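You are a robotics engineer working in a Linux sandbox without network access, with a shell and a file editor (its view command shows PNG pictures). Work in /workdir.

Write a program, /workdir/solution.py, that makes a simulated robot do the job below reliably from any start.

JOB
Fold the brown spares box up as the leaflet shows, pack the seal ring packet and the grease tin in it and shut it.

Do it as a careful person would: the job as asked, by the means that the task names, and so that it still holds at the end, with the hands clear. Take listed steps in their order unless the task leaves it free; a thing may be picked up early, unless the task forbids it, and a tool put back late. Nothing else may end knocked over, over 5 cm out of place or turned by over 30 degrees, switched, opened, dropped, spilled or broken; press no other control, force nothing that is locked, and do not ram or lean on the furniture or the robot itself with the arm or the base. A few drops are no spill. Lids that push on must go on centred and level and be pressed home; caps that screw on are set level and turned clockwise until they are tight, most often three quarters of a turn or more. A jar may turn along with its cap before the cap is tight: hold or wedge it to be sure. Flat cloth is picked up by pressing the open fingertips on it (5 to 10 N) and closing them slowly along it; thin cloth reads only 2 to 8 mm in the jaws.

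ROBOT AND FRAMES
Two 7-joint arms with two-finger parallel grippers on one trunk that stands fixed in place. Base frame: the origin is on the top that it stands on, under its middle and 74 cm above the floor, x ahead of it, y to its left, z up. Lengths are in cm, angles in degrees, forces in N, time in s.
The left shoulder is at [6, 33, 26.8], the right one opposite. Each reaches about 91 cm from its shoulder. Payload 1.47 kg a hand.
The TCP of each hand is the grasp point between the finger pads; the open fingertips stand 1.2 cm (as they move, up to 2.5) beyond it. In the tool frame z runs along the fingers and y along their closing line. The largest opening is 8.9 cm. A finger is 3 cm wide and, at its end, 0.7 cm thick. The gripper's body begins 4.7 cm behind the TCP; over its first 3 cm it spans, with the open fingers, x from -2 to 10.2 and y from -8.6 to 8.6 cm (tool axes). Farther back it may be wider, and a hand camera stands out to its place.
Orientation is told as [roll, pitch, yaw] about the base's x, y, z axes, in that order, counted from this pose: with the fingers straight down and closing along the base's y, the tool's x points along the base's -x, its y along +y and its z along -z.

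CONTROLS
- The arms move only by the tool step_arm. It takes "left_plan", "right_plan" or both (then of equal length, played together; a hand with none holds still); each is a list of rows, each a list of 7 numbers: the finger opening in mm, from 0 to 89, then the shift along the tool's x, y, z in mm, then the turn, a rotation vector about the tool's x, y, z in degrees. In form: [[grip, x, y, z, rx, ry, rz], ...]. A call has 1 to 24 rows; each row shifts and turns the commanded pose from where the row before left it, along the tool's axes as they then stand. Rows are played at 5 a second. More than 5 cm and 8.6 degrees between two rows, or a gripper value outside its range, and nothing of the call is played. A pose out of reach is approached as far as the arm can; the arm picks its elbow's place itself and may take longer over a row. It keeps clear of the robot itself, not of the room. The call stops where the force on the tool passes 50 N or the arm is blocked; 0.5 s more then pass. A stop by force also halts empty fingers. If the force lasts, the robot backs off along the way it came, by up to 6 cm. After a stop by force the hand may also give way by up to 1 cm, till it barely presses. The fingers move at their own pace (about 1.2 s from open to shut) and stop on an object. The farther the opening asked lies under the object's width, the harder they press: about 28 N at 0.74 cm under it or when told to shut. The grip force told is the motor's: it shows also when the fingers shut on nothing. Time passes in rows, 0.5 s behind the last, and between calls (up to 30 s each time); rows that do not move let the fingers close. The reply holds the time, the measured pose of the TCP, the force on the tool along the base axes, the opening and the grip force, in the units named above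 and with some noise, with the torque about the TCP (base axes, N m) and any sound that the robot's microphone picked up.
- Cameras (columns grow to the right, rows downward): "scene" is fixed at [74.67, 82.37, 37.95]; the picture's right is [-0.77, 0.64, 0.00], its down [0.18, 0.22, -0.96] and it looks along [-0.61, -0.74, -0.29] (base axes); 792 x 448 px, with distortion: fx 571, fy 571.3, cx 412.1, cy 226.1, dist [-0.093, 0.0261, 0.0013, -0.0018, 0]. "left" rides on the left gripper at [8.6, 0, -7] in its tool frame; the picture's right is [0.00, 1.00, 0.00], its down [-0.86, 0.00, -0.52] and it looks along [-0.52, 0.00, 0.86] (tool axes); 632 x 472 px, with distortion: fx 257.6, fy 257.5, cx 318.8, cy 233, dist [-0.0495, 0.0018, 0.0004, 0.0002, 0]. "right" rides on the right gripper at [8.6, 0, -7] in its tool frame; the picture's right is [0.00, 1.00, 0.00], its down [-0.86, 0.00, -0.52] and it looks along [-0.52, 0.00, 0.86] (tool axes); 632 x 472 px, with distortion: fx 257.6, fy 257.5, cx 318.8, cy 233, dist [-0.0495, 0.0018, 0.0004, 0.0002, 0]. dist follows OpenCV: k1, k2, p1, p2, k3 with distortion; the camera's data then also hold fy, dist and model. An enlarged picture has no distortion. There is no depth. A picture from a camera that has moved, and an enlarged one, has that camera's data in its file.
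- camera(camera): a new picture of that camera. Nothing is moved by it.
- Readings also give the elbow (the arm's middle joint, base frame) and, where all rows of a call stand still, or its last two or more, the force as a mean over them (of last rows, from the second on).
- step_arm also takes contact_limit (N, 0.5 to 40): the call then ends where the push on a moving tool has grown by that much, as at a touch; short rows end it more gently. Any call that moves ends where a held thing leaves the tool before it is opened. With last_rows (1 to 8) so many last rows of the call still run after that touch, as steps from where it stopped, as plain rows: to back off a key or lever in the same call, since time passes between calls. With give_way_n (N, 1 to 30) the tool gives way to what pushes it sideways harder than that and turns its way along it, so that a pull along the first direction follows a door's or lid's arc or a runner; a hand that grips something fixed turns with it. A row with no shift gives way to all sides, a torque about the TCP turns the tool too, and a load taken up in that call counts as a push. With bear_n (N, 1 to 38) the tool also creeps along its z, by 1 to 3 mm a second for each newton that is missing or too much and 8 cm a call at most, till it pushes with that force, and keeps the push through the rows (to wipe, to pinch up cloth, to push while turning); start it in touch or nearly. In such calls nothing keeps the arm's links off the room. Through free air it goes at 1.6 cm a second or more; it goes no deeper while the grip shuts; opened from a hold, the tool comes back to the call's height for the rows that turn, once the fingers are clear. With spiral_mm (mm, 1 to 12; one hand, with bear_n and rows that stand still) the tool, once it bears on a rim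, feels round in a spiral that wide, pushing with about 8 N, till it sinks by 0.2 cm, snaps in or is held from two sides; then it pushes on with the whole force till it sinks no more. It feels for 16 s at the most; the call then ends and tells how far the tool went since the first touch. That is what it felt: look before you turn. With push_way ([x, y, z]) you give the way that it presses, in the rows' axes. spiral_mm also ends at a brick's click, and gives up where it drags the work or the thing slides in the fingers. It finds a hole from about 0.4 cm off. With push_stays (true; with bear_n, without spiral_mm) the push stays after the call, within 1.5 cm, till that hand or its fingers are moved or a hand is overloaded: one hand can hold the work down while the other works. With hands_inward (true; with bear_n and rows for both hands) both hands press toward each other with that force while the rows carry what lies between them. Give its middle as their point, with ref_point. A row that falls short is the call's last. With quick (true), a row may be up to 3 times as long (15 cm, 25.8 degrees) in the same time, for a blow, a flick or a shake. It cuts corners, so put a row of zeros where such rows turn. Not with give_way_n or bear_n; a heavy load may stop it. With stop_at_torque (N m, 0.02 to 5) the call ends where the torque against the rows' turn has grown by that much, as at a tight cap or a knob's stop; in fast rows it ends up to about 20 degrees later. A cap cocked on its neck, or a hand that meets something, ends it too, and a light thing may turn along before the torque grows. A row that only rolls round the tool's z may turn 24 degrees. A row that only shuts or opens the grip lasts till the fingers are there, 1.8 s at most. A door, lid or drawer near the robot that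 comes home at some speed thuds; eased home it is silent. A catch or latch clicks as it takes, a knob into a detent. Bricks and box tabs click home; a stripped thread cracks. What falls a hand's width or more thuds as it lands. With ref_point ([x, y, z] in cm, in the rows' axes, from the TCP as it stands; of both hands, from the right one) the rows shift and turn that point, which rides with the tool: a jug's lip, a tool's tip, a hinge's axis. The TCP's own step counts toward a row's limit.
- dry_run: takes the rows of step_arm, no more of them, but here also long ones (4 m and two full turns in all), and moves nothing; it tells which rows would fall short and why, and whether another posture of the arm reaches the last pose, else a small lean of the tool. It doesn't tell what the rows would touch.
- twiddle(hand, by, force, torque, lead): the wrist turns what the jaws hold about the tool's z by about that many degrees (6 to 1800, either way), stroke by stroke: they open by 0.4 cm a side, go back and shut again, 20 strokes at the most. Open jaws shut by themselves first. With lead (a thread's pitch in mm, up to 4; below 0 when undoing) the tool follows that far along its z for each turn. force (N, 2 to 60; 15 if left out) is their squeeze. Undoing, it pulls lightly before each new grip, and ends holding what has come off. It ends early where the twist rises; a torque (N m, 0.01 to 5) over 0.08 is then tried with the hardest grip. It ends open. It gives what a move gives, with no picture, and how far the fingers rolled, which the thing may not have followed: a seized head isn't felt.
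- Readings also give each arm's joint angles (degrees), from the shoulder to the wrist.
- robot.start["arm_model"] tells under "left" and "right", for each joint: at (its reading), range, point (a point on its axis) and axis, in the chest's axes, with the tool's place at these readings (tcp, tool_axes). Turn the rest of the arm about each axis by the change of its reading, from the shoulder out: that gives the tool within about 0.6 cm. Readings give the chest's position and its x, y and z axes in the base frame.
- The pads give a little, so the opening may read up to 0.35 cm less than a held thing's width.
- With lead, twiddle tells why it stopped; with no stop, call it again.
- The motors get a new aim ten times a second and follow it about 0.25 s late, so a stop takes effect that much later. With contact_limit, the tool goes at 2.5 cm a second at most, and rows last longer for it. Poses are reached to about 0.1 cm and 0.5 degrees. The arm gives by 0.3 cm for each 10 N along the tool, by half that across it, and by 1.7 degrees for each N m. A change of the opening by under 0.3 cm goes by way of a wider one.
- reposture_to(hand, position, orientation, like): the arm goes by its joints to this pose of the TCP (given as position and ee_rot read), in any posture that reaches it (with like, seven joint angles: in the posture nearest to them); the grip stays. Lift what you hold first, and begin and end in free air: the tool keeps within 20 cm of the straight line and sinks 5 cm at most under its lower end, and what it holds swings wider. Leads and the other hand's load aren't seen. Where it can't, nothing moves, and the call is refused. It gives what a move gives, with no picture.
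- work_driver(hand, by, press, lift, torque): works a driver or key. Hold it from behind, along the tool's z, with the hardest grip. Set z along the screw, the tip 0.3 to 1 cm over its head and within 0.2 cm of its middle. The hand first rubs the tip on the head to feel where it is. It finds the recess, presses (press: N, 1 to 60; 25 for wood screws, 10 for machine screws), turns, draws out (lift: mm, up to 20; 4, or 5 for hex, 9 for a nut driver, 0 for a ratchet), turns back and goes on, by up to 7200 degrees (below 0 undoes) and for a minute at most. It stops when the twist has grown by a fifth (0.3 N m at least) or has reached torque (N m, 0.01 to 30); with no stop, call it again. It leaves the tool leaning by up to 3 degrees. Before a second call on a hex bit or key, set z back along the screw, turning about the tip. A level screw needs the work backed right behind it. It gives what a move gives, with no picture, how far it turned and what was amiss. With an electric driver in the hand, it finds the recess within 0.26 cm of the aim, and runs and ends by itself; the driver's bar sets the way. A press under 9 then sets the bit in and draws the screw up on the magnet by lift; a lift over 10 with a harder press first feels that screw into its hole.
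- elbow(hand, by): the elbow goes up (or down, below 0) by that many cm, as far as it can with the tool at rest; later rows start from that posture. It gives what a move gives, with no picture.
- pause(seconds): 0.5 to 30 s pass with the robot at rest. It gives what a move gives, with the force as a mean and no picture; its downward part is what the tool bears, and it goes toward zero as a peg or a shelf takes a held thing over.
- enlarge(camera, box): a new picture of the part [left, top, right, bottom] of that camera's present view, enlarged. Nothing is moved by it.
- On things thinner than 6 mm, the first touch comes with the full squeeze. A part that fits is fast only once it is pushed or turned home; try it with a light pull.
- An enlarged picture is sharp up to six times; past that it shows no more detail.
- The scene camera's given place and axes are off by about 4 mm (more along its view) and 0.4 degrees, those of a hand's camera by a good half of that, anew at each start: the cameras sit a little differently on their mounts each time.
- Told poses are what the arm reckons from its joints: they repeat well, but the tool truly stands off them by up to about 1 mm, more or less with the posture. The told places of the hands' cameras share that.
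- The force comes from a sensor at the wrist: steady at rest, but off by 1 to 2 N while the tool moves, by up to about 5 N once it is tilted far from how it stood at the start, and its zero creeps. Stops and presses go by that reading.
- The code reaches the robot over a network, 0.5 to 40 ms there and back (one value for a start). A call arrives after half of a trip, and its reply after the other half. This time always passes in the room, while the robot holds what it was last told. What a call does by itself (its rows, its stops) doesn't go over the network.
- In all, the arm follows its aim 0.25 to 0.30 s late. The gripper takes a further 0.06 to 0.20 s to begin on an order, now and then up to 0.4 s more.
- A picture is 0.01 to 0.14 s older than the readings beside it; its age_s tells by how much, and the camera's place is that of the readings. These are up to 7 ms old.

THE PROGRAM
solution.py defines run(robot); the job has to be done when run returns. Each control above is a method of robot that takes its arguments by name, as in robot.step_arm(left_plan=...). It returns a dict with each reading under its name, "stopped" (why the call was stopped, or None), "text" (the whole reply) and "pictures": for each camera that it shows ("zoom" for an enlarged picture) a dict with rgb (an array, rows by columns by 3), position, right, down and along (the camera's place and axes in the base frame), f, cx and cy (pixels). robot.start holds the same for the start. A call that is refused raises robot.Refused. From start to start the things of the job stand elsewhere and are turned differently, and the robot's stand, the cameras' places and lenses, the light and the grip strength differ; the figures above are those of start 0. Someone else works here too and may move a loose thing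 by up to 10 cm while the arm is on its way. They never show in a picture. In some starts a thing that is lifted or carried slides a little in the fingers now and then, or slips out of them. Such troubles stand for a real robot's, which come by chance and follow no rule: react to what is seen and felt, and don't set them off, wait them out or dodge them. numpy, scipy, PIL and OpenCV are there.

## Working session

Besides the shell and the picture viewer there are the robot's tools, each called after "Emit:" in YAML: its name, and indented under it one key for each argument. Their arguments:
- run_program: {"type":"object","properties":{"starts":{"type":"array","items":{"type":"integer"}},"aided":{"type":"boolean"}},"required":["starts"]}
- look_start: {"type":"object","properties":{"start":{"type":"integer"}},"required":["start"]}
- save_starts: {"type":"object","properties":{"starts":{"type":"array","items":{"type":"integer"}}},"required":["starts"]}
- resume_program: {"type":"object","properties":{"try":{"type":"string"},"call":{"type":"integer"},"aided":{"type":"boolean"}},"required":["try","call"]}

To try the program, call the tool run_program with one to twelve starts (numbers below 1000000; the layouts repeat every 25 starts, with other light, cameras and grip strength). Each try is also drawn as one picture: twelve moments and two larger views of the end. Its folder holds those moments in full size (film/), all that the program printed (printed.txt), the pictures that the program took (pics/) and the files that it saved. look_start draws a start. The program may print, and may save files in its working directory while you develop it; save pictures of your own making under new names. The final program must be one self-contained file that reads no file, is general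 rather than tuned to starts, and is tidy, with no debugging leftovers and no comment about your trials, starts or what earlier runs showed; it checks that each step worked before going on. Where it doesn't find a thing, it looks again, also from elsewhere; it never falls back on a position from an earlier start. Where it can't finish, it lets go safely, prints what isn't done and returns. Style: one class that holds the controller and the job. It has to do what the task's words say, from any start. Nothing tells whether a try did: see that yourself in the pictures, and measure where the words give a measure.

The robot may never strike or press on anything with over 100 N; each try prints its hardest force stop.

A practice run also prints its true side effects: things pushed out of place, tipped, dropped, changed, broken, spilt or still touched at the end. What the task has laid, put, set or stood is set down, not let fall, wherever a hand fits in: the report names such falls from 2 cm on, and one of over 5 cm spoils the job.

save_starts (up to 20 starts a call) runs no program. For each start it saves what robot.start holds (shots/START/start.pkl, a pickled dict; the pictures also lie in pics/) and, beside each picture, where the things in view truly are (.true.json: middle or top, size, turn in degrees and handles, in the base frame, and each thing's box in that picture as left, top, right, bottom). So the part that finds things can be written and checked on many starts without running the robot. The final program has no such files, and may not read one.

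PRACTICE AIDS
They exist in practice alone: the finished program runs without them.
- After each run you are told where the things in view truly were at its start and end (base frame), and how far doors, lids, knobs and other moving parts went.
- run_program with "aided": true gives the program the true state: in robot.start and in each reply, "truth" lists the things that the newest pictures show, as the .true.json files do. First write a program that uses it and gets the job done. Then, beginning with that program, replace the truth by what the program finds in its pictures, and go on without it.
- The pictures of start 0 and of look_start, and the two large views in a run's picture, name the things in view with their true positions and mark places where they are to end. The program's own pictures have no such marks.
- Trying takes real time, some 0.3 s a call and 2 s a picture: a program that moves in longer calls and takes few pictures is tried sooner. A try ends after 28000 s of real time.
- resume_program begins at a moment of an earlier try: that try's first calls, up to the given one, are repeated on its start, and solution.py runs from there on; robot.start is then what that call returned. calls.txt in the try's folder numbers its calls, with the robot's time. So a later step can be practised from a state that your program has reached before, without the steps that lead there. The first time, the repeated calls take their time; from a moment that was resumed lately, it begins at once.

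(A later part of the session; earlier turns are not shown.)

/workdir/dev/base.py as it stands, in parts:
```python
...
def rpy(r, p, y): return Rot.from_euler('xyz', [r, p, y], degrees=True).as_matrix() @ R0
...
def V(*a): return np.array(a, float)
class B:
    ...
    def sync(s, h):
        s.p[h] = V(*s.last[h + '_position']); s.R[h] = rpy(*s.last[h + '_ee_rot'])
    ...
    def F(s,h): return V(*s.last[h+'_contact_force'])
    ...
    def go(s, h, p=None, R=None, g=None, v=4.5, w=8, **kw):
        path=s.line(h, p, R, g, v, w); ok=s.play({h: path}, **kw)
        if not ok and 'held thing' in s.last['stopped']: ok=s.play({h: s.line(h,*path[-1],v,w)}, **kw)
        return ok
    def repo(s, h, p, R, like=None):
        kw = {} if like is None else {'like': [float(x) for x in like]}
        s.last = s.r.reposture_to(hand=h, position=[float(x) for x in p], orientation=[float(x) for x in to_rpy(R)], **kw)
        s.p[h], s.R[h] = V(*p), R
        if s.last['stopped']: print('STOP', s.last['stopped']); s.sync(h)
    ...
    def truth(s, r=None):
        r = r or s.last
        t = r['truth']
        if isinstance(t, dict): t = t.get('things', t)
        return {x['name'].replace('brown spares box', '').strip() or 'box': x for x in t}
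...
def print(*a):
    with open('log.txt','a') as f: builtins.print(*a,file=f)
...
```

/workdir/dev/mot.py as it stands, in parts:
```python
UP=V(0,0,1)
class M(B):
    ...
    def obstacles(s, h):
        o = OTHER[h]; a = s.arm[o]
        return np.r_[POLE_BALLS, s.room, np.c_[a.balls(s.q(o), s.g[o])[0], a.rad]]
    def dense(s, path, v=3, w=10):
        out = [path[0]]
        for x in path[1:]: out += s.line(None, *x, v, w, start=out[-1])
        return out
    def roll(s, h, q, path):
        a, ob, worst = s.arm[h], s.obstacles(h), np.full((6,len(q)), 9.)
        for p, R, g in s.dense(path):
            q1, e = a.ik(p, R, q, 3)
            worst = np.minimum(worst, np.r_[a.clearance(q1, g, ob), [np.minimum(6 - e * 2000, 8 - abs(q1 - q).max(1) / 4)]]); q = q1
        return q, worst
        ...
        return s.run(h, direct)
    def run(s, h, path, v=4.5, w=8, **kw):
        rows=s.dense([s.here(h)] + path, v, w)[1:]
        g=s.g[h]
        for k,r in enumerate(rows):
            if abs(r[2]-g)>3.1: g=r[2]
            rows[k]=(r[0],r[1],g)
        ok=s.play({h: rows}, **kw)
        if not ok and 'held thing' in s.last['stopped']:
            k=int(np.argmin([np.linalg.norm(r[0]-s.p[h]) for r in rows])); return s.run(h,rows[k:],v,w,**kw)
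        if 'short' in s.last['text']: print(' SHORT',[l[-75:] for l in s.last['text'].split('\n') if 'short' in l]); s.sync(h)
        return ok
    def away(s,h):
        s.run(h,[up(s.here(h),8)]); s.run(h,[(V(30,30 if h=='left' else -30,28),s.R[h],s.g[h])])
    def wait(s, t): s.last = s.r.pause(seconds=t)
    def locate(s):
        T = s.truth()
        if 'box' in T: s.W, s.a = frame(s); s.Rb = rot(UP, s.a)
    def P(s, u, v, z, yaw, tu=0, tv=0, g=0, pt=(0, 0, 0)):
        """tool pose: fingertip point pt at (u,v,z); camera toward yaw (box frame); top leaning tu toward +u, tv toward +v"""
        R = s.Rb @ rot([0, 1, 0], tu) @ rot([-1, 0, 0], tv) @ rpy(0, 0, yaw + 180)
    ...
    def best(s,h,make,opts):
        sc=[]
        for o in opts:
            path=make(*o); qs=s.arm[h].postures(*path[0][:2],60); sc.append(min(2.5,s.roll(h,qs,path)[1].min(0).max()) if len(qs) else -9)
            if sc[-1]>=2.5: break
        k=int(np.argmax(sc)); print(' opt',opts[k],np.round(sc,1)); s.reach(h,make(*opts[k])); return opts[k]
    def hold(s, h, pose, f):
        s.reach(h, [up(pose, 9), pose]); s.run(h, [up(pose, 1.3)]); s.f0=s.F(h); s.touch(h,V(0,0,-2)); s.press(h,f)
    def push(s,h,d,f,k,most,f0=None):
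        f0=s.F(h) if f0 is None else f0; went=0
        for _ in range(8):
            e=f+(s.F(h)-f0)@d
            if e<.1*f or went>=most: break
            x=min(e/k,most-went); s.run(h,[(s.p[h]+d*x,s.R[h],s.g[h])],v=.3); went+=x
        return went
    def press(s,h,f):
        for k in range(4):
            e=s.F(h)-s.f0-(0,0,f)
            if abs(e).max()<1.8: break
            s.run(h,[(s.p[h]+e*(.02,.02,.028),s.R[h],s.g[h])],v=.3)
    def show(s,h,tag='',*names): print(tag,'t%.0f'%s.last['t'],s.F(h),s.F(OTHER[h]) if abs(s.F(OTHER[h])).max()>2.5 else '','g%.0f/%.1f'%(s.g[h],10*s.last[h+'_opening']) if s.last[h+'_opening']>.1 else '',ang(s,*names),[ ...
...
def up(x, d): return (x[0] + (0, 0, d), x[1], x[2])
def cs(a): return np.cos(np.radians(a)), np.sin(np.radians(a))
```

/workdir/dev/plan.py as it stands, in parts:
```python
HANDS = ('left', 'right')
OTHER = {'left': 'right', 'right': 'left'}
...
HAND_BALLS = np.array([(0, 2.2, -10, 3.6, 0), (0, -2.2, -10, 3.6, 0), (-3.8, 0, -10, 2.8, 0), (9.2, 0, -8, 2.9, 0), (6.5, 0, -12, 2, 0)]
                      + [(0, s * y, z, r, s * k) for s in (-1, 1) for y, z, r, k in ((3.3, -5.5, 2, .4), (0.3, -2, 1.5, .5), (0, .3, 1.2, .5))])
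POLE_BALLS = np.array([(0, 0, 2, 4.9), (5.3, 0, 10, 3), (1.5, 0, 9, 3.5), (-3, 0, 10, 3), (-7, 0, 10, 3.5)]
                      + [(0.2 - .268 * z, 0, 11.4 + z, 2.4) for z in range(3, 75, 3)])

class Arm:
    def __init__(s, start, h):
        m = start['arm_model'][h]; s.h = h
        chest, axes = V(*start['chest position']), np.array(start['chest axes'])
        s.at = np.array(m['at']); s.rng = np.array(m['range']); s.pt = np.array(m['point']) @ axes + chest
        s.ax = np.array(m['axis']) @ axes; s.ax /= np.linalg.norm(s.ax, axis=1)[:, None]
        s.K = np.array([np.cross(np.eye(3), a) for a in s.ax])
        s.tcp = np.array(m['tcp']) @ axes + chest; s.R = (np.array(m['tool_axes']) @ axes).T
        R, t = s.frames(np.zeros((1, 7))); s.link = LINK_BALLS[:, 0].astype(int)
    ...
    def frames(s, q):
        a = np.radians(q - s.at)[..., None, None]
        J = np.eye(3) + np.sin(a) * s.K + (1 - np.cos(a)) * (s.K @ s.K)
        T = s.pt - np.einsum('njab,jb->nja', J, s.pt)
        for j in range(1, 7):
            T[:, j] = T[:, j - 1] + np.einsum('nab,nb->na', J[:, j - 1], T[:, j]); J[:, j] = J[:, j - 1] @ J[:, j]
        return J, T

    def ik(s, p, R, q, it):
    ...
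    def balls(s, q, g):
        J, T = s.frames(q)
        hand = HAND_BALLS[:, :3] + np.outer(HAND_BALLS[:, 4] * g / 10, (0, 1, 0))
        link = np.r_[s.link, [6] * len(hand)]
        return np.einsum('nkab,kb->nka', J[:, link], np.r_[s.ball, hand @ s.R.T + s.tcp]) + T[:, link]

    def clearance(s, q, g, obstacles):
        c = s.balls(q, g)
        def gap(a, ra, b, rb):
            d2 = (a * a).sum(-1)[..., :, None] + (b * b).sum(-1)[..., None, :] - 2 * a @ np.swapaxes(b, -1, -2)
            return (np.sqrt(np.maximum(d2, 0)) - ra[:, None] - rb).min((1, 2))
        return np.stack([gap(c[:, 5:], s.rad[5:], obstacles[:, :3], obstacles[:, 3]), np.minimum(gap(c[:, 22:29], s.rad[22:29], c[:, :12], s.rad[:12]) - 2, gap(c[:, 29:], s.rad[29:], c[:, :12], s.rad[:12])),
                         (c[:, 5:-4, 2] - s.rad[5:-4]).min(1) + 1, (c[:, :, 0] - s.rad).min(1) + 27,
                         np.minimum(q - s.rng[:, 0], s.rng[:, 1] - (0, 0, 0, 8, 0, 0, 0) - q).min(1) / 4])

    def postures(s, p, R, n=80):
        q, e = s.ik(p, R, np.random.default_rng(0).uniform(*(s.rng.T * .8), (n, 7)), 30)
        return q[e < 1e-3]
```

```bash
cd /workdir
python3 - <<'E'
s=open('dev/plan.py').read()
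i=s.index('    def clearance'); j=s.index('    def postures')
s=s[:i]+'''    def clearance(s, q, g, obstacles, blocks=(), floor=None):
        c = s.balls(q, g)
        room = (c[:, :, 0] - s.rad).min(1) + 27
        for planes in blocks: room = np.minimum(room, ((c[:, 5:] @ planes[:, :3].T - planes[:, 3]).max(2) - s.rad[5:]).min(1))
        low = (c[:, 5:-4, 2] - s.rad[5:-4]).min(1) + 1 if floor is None else (c[:, 5:, 2] - s.rad[5:]).min(1) - floor
        return np.stack([gap(c[:, 5:], s.rad[5:], obstacles[:, :3], obstacles[:, 3]),
                         np.minimum(gap(c[:, 22:29], s.rad[22:29], c[:, :12], s.rad[:12]) - 2, gap(c[:, 29:], s.rad[29:], c[:, :12], s.rad[:12])),
                         low, room, np.minimum(q - s.rng[:, 0], s.rng[:, 1] - (0, 0, 0, 8, 0, 0, 0) - q).min(1) / 4 - .5])

'''+s[j:]
s=s.replace("class Arm:",'''def gap(a, ra, b, rb):
    d2 = (a * a).sum(-1)[..., :, None] + (b * b).sum(-1)[..., None, :] - 2 * a @ np.swapaxes(b, -1, -2)
    return (np.sqrt(np.maximum(d2, 0)) - ra[:, None] - rb).min((-1, -2))


class Arm:''')
open('dev/plan.py','w').write(s)
s=open('dev/mot.py').read()
i=s.index('    def roll('); j=s.index('    def run(')
s=s[:i]+'''    def roll(s, h, q, path, alone=False):
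        a, worst, s.track = s.arm[h], np.full((6,len(q)), 9.), []
        ob = np.r_[POLE_BALLS, s.room] if alone else s.obstacles(h)
        for p, R, g in s.dense(path):
            q1, e = a.ik(p, R, q, 3)
            worst = np.minimum(worst, np.r_[a.clearance(q1, g, ob, s.blocks), [np.minimum(6 - e * 2000, 8 - abs(q1 - q).max(1) / 4)]]); q = q1; s.track.append(q)
        return q, worst
    def here(s,h): return (s.p[h], s.R[h], s.g[h])
    def tool(s,h,q):
        a=s.arm[h]; J,T=a.frames(q); return J[:,6]@a.tcp+T[:,6], J[:,6]@a.R
    def legs(s,h,q0,q1,n=16):
        q0,q1=np.broadcast_arrays(q0,q1); k=np.linspace(0,1,n)[:,None]
        q=(q0[:,None]*(1-k)+q1[:,None]*k).reshape(-1,7)
        c=s.arm[h].clearance(q,s.g[h],s.obstacles(h),s.blocks,s.floor).min(0).reshape(-1,n)
        p=s.tool(h,q)[0].reshape(-1,n,3); off=np.linalg.norm(p-p[:,:1]*(1-k)-p[:,-1:]*k,axis=2).max(1)
        sink=np.minimum(p[:,0,2],p[:,-1,2])-p[:,:,2].min(1)
        return np.where((off<17)&(sink<4),c[:,1:-1].min(1),-9)
    def route(s,h,goal):
        q0=s.q(h); a=s.arm[h]; ob=s.obstacles(h); rng=np.random.default_rng(1)
        need=min(2,a.clearance(np.r_[q0,goal],s.g[h],ob,s.blocks,s.floor).min()-.3)
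        if s.legs(h,q0,goal,30)[0]>need: return [goal]
        for spread in (20,35,50,70):
            k=rng.uniform(0,1,(400,1)); via=q0*(1-k)+goal*k+rng.normal(0,spread,(400,7))
            via=via[a.clearance(via,s.g[h],ob,s.blocks,s.floor).min(0)>3][:90]
            if not len(via): continue
            A,Z=via[s.legs(h,q0,via)>need],via[s.legs(h,via,goal)>need]
            ways=sorted(((x[None],y[None]) for x in A for y in Z),key=lambda w: abs(w[0]-q0).max()+abs(w[1]-w[0]).max()+abs(goal-w[1]).max()+60*(w[0]!=w[1]).any())
            for x,y in ways[:150]:
                if (x==y).all(): return [x,goal]
                if s.legs(h,x,y,24)[0]>need: return [x,y,goal]
    def rise(s,h):
        s.sync(h); s.run(h,[s.hover(s.here(h))])
    def hover(s,pose):
        p,R,g=pose; low=((HAND_BALLS[:,:3]+np.outer(HAND_BALLS[:,4]*g/10,(0,1,0)))@R[2]-HAND_BALLS[:,3]).min()+p[2]
        return up(pose,max(0,s.floor+3.5-low))
    def reach(s, h, path, enough=2, q=None):
        a = s.arm[h]; s.sync(h); top=s.hover(path[0]); path=[top]+path
        direct = [s.here(h), s.hover(s.here(h)), top]
        q1, c0 = s.roll(h, s.q(h), direct)
        if q is None:
            c0=np.minimum(c0,s.roll(h,q1,path)[1])
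            if c0.min() < enough:
                qs = a.postures(*top[:2], 120); c = s.roll(h, qs, path)[1]
                k = (np.minimum(c.min(0), 3) - abs(qs - s.q(h)).sum(1) / 900).argmax()
                if c[:,k].min() < 1.5: print(' reach', h, 'direct %.1f'%c0.min(), 'best', c[:,k])
                if c[:,k].min() > c0.min() + .3: q = qs[k:k+1]
        elif abs(q1-q).max()<8 and c0.min()>1: q=None
        if q is None: return s.run(h, direct)
        s.rise(h); s.go(h,g=top[2])
        for x in s.route(h,q):
            p,R=s.tool(h,x); s.repo(h,p[0],R[0],x[0])
        if abs(s.q(h)-q).max()>9: print(' posture off', s.q(h)[0]-q[0])
    def duo(s, jobs, holds, keep=None):
        """jobs: [(hand, path, tag)], holds: hand -> [pose]"""
        cache={}; best=(-99,)
        for n,(h,path,tag) in enumerate(jobs):
            o=OTHER[h]; a,c=s.arm[h],s.arm[o]
            if o not in cache:
                L=[]
                for pose in holds(o):
                    top=s.hover(pose); q=c.postures(*top[:2],40); q1,w=s.roll(o,q,[top,pose],True); w=w.min(0)-1
                    L+=[(pose,q[k:k+1],q1[k],w[k],0) for k in range(len(q)) if w[k]>0]
                if keep==o: L.append((None,None,s.q(o)[0],3,1))
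                cache[o]=L,c.balls(np.array([x[2] for x in L]),0),np.array([x[3] for x in L]),np.array([x[4]-abs(x[2]-s.q(o)).sum()/1500 for x in L])
            L,hb,hw,bonus=cache[o]
            top=s.hover(path[0]); q=a.postures(*top[:2],60)
            if not len(q): continue
            w=s.roll(h,q,[top]+path,True)[1].min(0); track=np.array(s.track)
            for k in np.argsort(-w)[:14]:
                if min(w[k],2.5)+bonus.max()<best[0]: break
                t=track[np.linspace(0,len(track)-1,6).astype(int),k]
                m=np.minimum(np.minimum(gap(hb[:,12:],c.rad[12:],a.balls(t,path[0][2])[:,12:].reshape(-1,3),np.tile(a.rad[12:],6)),hw),min(w[k],2.5))
                sc=m+bonus-abs(q[k]-s.q(h)).sum()/1500-.02*n; j=sc.argmax()
                if sc[j]>best[0]: best=(sc[j],m[j],h,path,tag,q[k:k+1],L[j][0],L[j][1])
        return best[1:]
    def team(s,jobs,holds,f):
        t=time.time(); m,h,path,tag,q,pose,qh=s.duo(jobs,holds,s.holder); o=OTHER[h]
        print('team %.1f'%m,h,tag,pose and (pose[0],-pose[1][:,2]),'%.0fs'%(time.time()-t))
        if pose is not None:
            if s.holder: s.rise(s.holder)
            s.away(h); s.hold(o,pose,f,qh)
        s.reach(h,path,q=q); s.press(o,f); return h,tag
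'''+s[j:]
s=s.replace("s.f0=0","s.f0=V(0,0,0); s.blocks=[]; s.floor=5; s.holder=next((h for h in HANDS if s.F(h)[2]>8),None)")
i=s.index('    def away('); j=s.index('    def wait(')
s=s[:i]+'''    def away(s,h):
        s.rise(h); m=1 if h=='left' else -1
        if s.holder==h: s.holder=None
        a=s.arm[h]; q=np.concatenate([a.postures(V(28,36*m,36),rpy(0,0,y),40) for y in (0,90,180,270)])
        q=q[a.clearance(q,s.g[h],s.obstacles(h),s.blocks).min(0)>3]; q=q[[abs(q-s.q(h)).sum(1).argmin()]]
        for x in s.route(h,q):
            p,R=s.tool(h,x); s.repo(h,p[0],R[0],x[0])
'''+s[j:]
s=s.replace("""def hold(s, h, pose, f):
        s.reach(h, [up(pose, 9), pose]);""","""def hold(s, h, pose, f, q=None):
        s.holder=h; s.reach(h, [pose], q=q);""")
open('dev/mot.py','w').write(s)
E
cat > dev/fold.py <<'E'
def holds(b):
    def f(h):
        e=-1 if h==b.Fh else 1; far=1 if b.Fh=='right' else -1
        return [b.P(far*u,e*v,.3,yaw,tu=far*tu,tv=e*tv) for u,v,tu,tv in b.spots for yaw in (e*90,90-far*90)]
    return f
def pry(b,h,P,L,inward):
    b.run(h,[P(L+.6,.6)]*3); f0=b.F(h); z=.6-b.push(h,-UP,4.5,18,1,f0)
    x=b.push(h,inward,8.5,17,2,f0); e=L+.6-x; b.run(h,[P(e-.1,z+1.1)],v=.25); b.show(h,'pry %.2f %.2f'%(z,x))
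    b.run(h,[P(e+1.2,1.15)]*2+[P(e+1.2,.2)]*2+[P(e+.3,.2)]); e+=.3-b.push(h,inward,6.5,17,.8,f0)
    return e+.44-L
def side(b,s,over=150):
    u0=9.15; v=yaw=0
    def P(u,z): return b.P(s*(u0+u),v,z,yaw,pt=(-1.5*s*(1 if yaw==0 else -1),0,0))
    def A(th):
        c,n=cs(th); r=np.interp(th,[90,150],[4.3,4]); o=np.interp(th,[10,40,90,130,150],[.42,.4,0,0,.3])
        return P(5.2*c-o,max(.2,5.2*n-.7)) if th<=90 else P(r*c-o*n,.15+r*n+o*c)
    def make(*o):
        nonlocal v,yaw; v,yaw=o; return [P(5.8,0),A(90),A(over)]
    b.locate(); b.spots=[(0,2,0,10),(0,3,15,10),(0,3,25,0),(0,3,0,20)]
    h,o=b.team([(h,make(*o),o) for h in (b.Kh,b.Fh) for o in [(v,y) for v in (4,-4,7,-7) for y in (0,180)]],holds(b),17); b.locate(); make(*o)
    u0+=pry(b,h,P,5.21,b.Rb@V(-s,0,0)); cur=10
    for o in (40,over): b.run(h,[A(t) for t in np.linspace(cur,o,int((o-cur)/7)+2)[1:]]); cur=o; b.show(h,'over%d'%o)
    b.wait(5); b.show(h,'held')
    b.run(h,[A(t) for t in np.linspace(cur,70,8)]+[up(A(70),5)]); b.show(h,'done')
def ear(b,s,e,over=140):
    def make(yaw):
        def E(th):
            c,n=cs(th); r=4.3; a,d=np.abs(cs(s*e*th-yaw)); o=1.5*a+1.0*d; z=1.6
            return b.P(s*(9.25-r*n+o*c),e*(9.3+r*c+o*n),z,yaw,tu=s*np.interp(th,[0,60,150],[6,5,0]))
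        return [E(t) for t in np.linspace(-28,over,13)]
    b.locate(); b.spots=[(0,5,0,10),(2,5,15,10),(2,0,25,0),(-2,5,0,0)]
    h,o=b.team([(h,make(y)[::3],y) for h in (b.Kh,b.Fh) for y in range(0,360,45)],holds(b),14); b.locate()
    arc=make(o); b.run(h,arc[:1])
    for k in (1,7): b.run(h,arc[k:k+6]); b.show(h,'ear')
    b.wait(3); b.run(h,arc[:5:-1]+[up(arc[6],7)]); b.show(h,'done')
def begin(robot):
    b=M(robot); b.Fh,b.Kh='right','left'
    if 'box' not in b.truth(): b.wait(.5)
    b.locate(); return b
E
cat > dev/e5.py <<'E'
def run(robot):
    b=begin(robot)
    side(b,1); side(b,-1)
    for s,e in ((-1,1),(1,1),(1,-1),(-1,-1)): ear(b,s,e)
E
bash dev/mk dev/fold.py dev/e5.py
```

```text
(no output)
```

Emit:
run_program:
  starts: [10]
  aided: true

```text
start 10: the program crashed; ended at 71 s after 50 calls; force stops 0; side effects: spares is still touched; picture: runs/027_start10/film.png
truly, at the start (base frame, cm): brown spares box middle [23.7, 7.5, 0.2], turned 1.0 degrees; seal ring packet middle [24.5, -26.1, 0.9], turned 120.0 degrees; brown spares box inside top [23.7, 7.7, 0.3], turned 1.0 degrees; grease tin middle [11.6, -23.1, 0.9], turned -118.0 degrees; brown spares box right side middle [35.6, 7.7, 0.2], turned to 0.0 degrees (shut 90.0, open 0.0); brown spares box right front ear middle [35.7, -4.6, 0.2], turned to -0.0 degrees (shut 90.0, open 0.0); brown spares box right back ear middle [35.4, 19.9, 0.2], turned to 0.0 degrees (shut 90.0, open 0.0); brown spares box front wall middle [23.9, -4.8, 0.2], turned to -0.0 degrees (shut 90.0, open 0.0); brown spares box back wall middle [23.6, 19.9, 0.2], turned to -0.0 degrees (shut 90.0, open 0.0); brown spares box wall top middle [23.9, -7.8, 0.2], turned to -0.0 degrees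 (shut 90.0, open 0.0); brown spares box inner wall middle [24.0, -10.7, 0.2], turned to -0.0 degrees (shut 90.0, open 0.0); brown spares box right lid wing middle [34.2, 32.1, 0.2], turned to 0.0 degrees (shut 90.0, open 0.0); brown spares box lid middle [23.5, 31.7, 0.2], turned to 0.0 degrees (shut 90.0, open 0.0); brown spares box left side middle [11.9, 7.4, 0.2], turned to 0.0 degrees (shut 90.0, open 0.0); brown spares box left front ear middle [12.1, -4.9, 0.2], turned to -0.0 degrees (shut 90.0, open 0.0); brown spares box left back ear middle [11.8, 19.6, 0.2], turned to 0.0 degrees (shut 90.0, open 0.0)
truly, at the end (base frame, cm): brown spares box middle [23.4, 7.5, 0.2], turned 2.0 degrees; seal ring packet middle [24.5, -26.1, 0.9], turned 120.0 degrees; brown spares box inside top [23.4, 7.7, 0.3], turned 2.0 degrees; grease tin middle [11.6, -23.1, 0.9], turned -118.0 degrees; brown spares box back wall middle [23.1, 19.8, 0.2], turned to 0.0 degrees (shut 90.0, open 0.0); brown spares box right side middle [35.3, 7.8, 0.2], turned to 0.0 degrees (shut 90.0, open 0.0); brown spares box left side middle [11.6, 7.2, 0.2], turned to 0.0 degrees (shut 90.0, open 0.0); brown spares box right back ear middle [34.9, 20.1, 0.2], turned to 0.0 degrees (shut 90.0, open 0.0); brown spares box front wall middle [23.8, -4.8, 0.2], turned to 0.1 degrees (shut 90.0, open 0.0); brown spares box left back ear middle [11.3, 19.4, 0.2], turned to 0.1 degrees (shut 90.0, open 0.0); brown spares box wall top middle [23.9, -7.8, 0.2], turned to -0.0 degrees (shut 90.0, open 0.0); brown spares box right front ear middle [35.6, -4.4, 0.2], turned to 0.0 degrees (shut 90.0, open 0.0); brown spares box lid middle [22.8, 31.6, 0.2], turned to -0.0 degrees (shut 90.0, open 0.0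); brown spares box inner wall middle [24.0, -10.8, 0.2], turned to -0.0 degrees (shut 90.0, open 0.0); brown spares box right lid wing middle [33.6, 32.3, 0.2], turned to 0.0 degrees (shut 90.0, open 0.0); brown spares box left lid wing middle [12.0, 31.7, 0.2], turned to 0.0 degrees (shut 90.0, open 0.0)
truly, parts that move: brown spares box right side turns from 90 (shut) to 0 (open) degrees: 0 at the start, 0 to 12.3 on the way, 0 at the end; brown spares box right front ear turns from 90 (shut) to 0 (open) degrees: -0 at the start, -0 to -0 on the way, 0 at the end; brown spares box right back ear turns from 90 (shut) to 0 (open) degrees: 0 at the start, 0 to 0 on the way, 0 at the end; brown spares box front wall turns from 90 (shut) to 0 (open) degrees: -0 at the start, -0 to 0.1 on the way, 0.1 at the end; brown spares box back wall turns from 90 (shut) to 0 (open) degrees: -0 at the start, -0 to -0 on the way, 0 at the end; brown spares box wall top turns from 90 (shut) to 0 (open) degrees: -0 at the start, -0 to -0 on the way, -0 at the end; brown spares box inner wall turns from 90 (shut) to 0 (open) degrees: -0 at the start, -0 to -0 on the way, -0 at the end; brown spares box right lid wing turns from 90 (shut) to 0 (open) degrees: 0 at the start, 0 to 0 on the way, 0 at the end
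Traceback (most recent call last):
  File "solution.py", line 338, in run
    side(b,1); side(b,-1)
               ~~~~^^^^^^
  File "solution.py", line 316, in side
    h,o=b.team([(h,make(*o),o) for h in (b.Kh,b.Fh) for o in [(v,y) for v in (4,-4,7,-7) for y in (0,180)]],holds(b),17); b.locate(); make(*o)
        ~~~~~~^^^^^^^^^^^^^^^^^^^^^^^^^^^^^^^^^^^^^^^^^^^^^^^^^^^^^^^^^^^^^^^^^^^^^^^^^^^^^^^^^^^^^^^^^^^^^^^^^^^^^^^^^^
  File "solution.py", line 244, in team
    s.reach(h,path,q=q); s.press(o,f); return h,tag
    ~~~~~~~^^^^^^^^^^^^
  File "solution.py", line 213, in reach
    p,R=s.tool(h,x); s.repo(h,p[0],R[0],x[0])
                     ~~~~~~^^^^^^^^^^^^^^^^^^
  File "solution.py", line 50, in repo
    s.last = s.r.reposture_to(hand=h, position=[float(x) for x in p], orientation=[float(x) for x in to_rpy(R)], **kw)
             ~~~~~~~~~~~~~~~~^^^^^^^^^^^^^^^^^^^^^^^^^^^^^^^^^^^^^^^^^^^^^^^^^^^^^^^^^^^^^^^^^^^^^^^^^^^^^^^^^^^^^^^^^
Refused: it found no way there; nothing moved
```

```bash
cd /workdir; bash dev/l
```

```text
team 2.5 left (4, 180) (array([23.75,  3.67,  2.58]), array([ 0.  , -0.34,  0.94])) 1s
pry -0.40 1.21 t33 [ 8.2  2.3 -2.6] [-2.6 -2.  19. ]  RS=12 [23.5, 7.5, 0.2] 1.0 t0 
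over40 t37 [-0.1  0.3 -0.3] [-3.3 -1.8 18.9]   [23.4, 7.6, 0.2] 2.0 t0 
over150 t41 [-0.1  0.2  0. ] [-3.2 -1.6 18.5]   [23.4, 7.6, 0.2] 2.0 t0 
held t47 [0.2 0.2 0. ] [-3.4 -1.5 18.5]   [23.4, 7.6, 0.2] 2.0 t0 
done t49 [ 0.   0.2 -0.2] [-3.1 -1.3 18.2]   [23.4, 7.6, 0.2] 2.0 t0 
team 1.4 right (7, 180) (array([24.34, 10.63,  2.5 ]), array([0.42, 0.01, 0.91])) 1s
```

```bash
cd /workdir; ls; ls dev runs; cat dev/mk dev/l; cat dev/base.py dev/start.py | cut -c1-400
```

```text
__pycache__
dev
pics
runs
shots
solution.py
start0
dev:
base.py
e1.py
e2.py
e3.py
e4.py
e5.py
e6.py
fold.py
kin.py
l
mk
mot.py
plan.py
start.py
vis.py

runs:
003_start16
004_start16
005_start10
006_start10
007_start14
008_start20
009_start20
010_start20
011_start20
012_start20
013_start20
014_start10
015_start10
016_start10
017_start10
018_start10
019_start10
020_start10
021_start10
022_start10
023_start10
024_start10
025_start2
026_start16
027_start10
#!/bin/bash
cd /workdir; cat dev/base.py dev/start.py dev/plan.py dev/mot.py "$@" > solution.py; python3 -m py_compile solution.py
#!/bin/bash
cd /workdir; cat $(ls -d runs/* | tail -${1:-1} | head -1)/log.txt
import numpy as np, cv2, pickle, time, os
from scipy.spatial.transform import Rotation as Rot
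np.set_printoptions(precision=2, suppress=True, linewidth=160)
R0 = np.diag([-1., 1., -1.])
def rpy(r, p, y): return Rot.from_euler('xyz', [r, p, y], degrees=True).as_matrix() @ R0
def to_rpy(R): return Rot.from_matrix(R @ R0).as_euler('xyz', degrees=True)
def rot(axis, deg): 
    a=np.asarray(axis,float); return Rot.from_rotvec(a/np.linalg.norm(a)*np.radians(deg)).as_matrix()
def V(*a): return np.array(a, float)
class B:
    def __init__(s, robot):
        s.r = robot; s.last = robot.start
        s.p = {}; s.R = {}; s.g = {}
        for h in ('left', 'right'):
            s.sync(h); s.g[h] = min(89, max(0, s.last[h + '_opening'] * 10))
    def sync(s, h):
        s.p[h] = V(*s.last[h + '_position']); s.R[h] = rpy(*s.last[h + '_ee_rot'])
    def pos(s,h): return V(*s.last[h+'_position'])
    def F(s,h): return V(*s.last[h+'_contact_force'])
    def line(s, h, p=None, R=None, g=None, v=4.5, w=8, start=None):
        p0, R0_, g0 = start or (s.p[h], s.R[h], s.g[h])
        p = p0 if p is None else V(*p); R = R0_ if R is None else R; g = g0 if g is None else g
        rv = Rot.from_matrix(R0_.T @ R).as_rotvec()
        n = int(max(1, np.ceil(np.linalg.norm(p - p0) / v), np.ceil(np.degrees(np.linalg.norm(rv)) / w)))
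        return [(p0 + (p - p0) * k / n, R0_ @ Rot.from_rotvec(rv * k / n).as_matrix(), g) for k in range(1, n + 1)]
    def play(s, paths, **kw):
        n = max(len(x) for x in paths.values())
        for a in range(0, n, 24):
            plans = {}
            for h, path in paths.items():
                rows = []
                for k in range(a, min(n, a + 24)):
                    p, R, g = path[min(k, len(path) - 1)]
                    rows.append([float(g)] + [float(x) for x in s.R[h].T @ (p - s.p[h]) * 10] + [float(x) for x in Rot.from_matrix(s.R[h].T @ R).as_rotvec(degrees=True)])
                    s.p[h], s.R[h], s.g[h] = p, R, g
                plans[h + '_plan'] = rows
            s.last = s.r.step_arm(**plans, **kw)
            if s.last['stopped'] or 'bear_n' in kw or 'give_way_n' in kw:
                for h in (('left','right') if s.last['stopped'] else paths): s.sync(h)
            if s.last['stopped']:
                if 'contact_limit' not in kw: print('STOP', s.last['stopped'][:75])
                return False
        return True
    def go(s, h, p=None, R=None, g=None, v=4.5, w=8, **kw):
        path=s.line(h, p, R, g, v, w); ok=s.play({h: path}, **kw)
        if not ok and 'held thing' in s.last['stopped']: ok=s.play({h: s.line(h,*path[-1],v,w)}, **kw)
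        return ok
    def repo(s, h, p, R, like=None):
        kw = {} if like is None else {'like': [float(x) for x in like]}
        s.last = s.r.reposture_to(hand=h, position=[float(x) for x in p], orientation=[float(x) for x in to_rpy(R)], **kw)
        s.p[h], s.R[h] = V(*p), R
        if s.last['stopped']: print('STOP', s.last['stopped']); s.sync(h)
    def say(s, h, tag=''):
        L = s.last
        print(tag, 't%.1f' % L['t'], h, 'cmd', s.p[h], 'is', L[h + '_position'], L[h + '_ee_rot'], 'F', L[h + '_contact_force'], 'g', L[h + '_opening'], 'q', L[h+'_joint angles'])
    def truth(s, r=None):
        r = r or s.last
        t = r['truth']
        if isinstance(t, dict): t = t.get('things', t)
        return {x['name'].replace('brown spares box', '').strip() or 'box': x for x in t}
    def angles(s, r=None):
        T = s.truth(r)
        return ' '.join('%s=%.0f' % (''.join(w[0] for w in k.split()).upper(), x['now']) for k, x in sorted(T.items()) if 'now' in x) + (' box %s %s t%s' % (T['box']['centre'], T['box']['yaw'], T['box']['tilt']) if 'box' in T else '')
import builtins
def print(*a):
    with open('log.txt','a') as f: builtins.print(*a,file=f)
def frame(b):
    T=b.truth(); c=V(*T['box']['centre']); a=T['box']['yaw']; c[2]=0
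    if 'front wall' in T and 'lid' in T:
        d=V(*T['lid']['pivot'])-V(*T['front wall']['pivot']); a=np.degrees(np.arctan2(-d[0],d[1]))
    Rb=rot([0,0,1],a)
    return (lambda u,v,z: c+Rb@V(u,v,z)),a
def ang(b,*names):
    A=b.angles().split(' box')
    return ' '.join(x for x in A[0].split() if (x.split('=')[0] in names or abs(float(x.split('=')[1]))>0.6))+(A[1] if len(A)>1 else '')
START={'arm_model': {'left': {'at': [39.9, -9.14, -12.54, 123.16, -2.17, 65.79, -151.62], 'range': [[-175.0, 175.0], [-116.0, 118.0], [-175.0, 175.0], [-3.0, 181.0], [-175.0, 175.0], [-95.0, 178.0], [-175.0, 175.0]], 'point': [[6.0, 33.0, 0.0], [6.0, 33.0, 0.0], [2.43, 35.99, 28.93], [7.04, 33.61, 29.75], [37.45, 17.5, 22.76], [37.45, 17.5, 22.76], [44.14, 13.89, 13.06]], 'axis': [[0.0, 0.0, -1.0]
```

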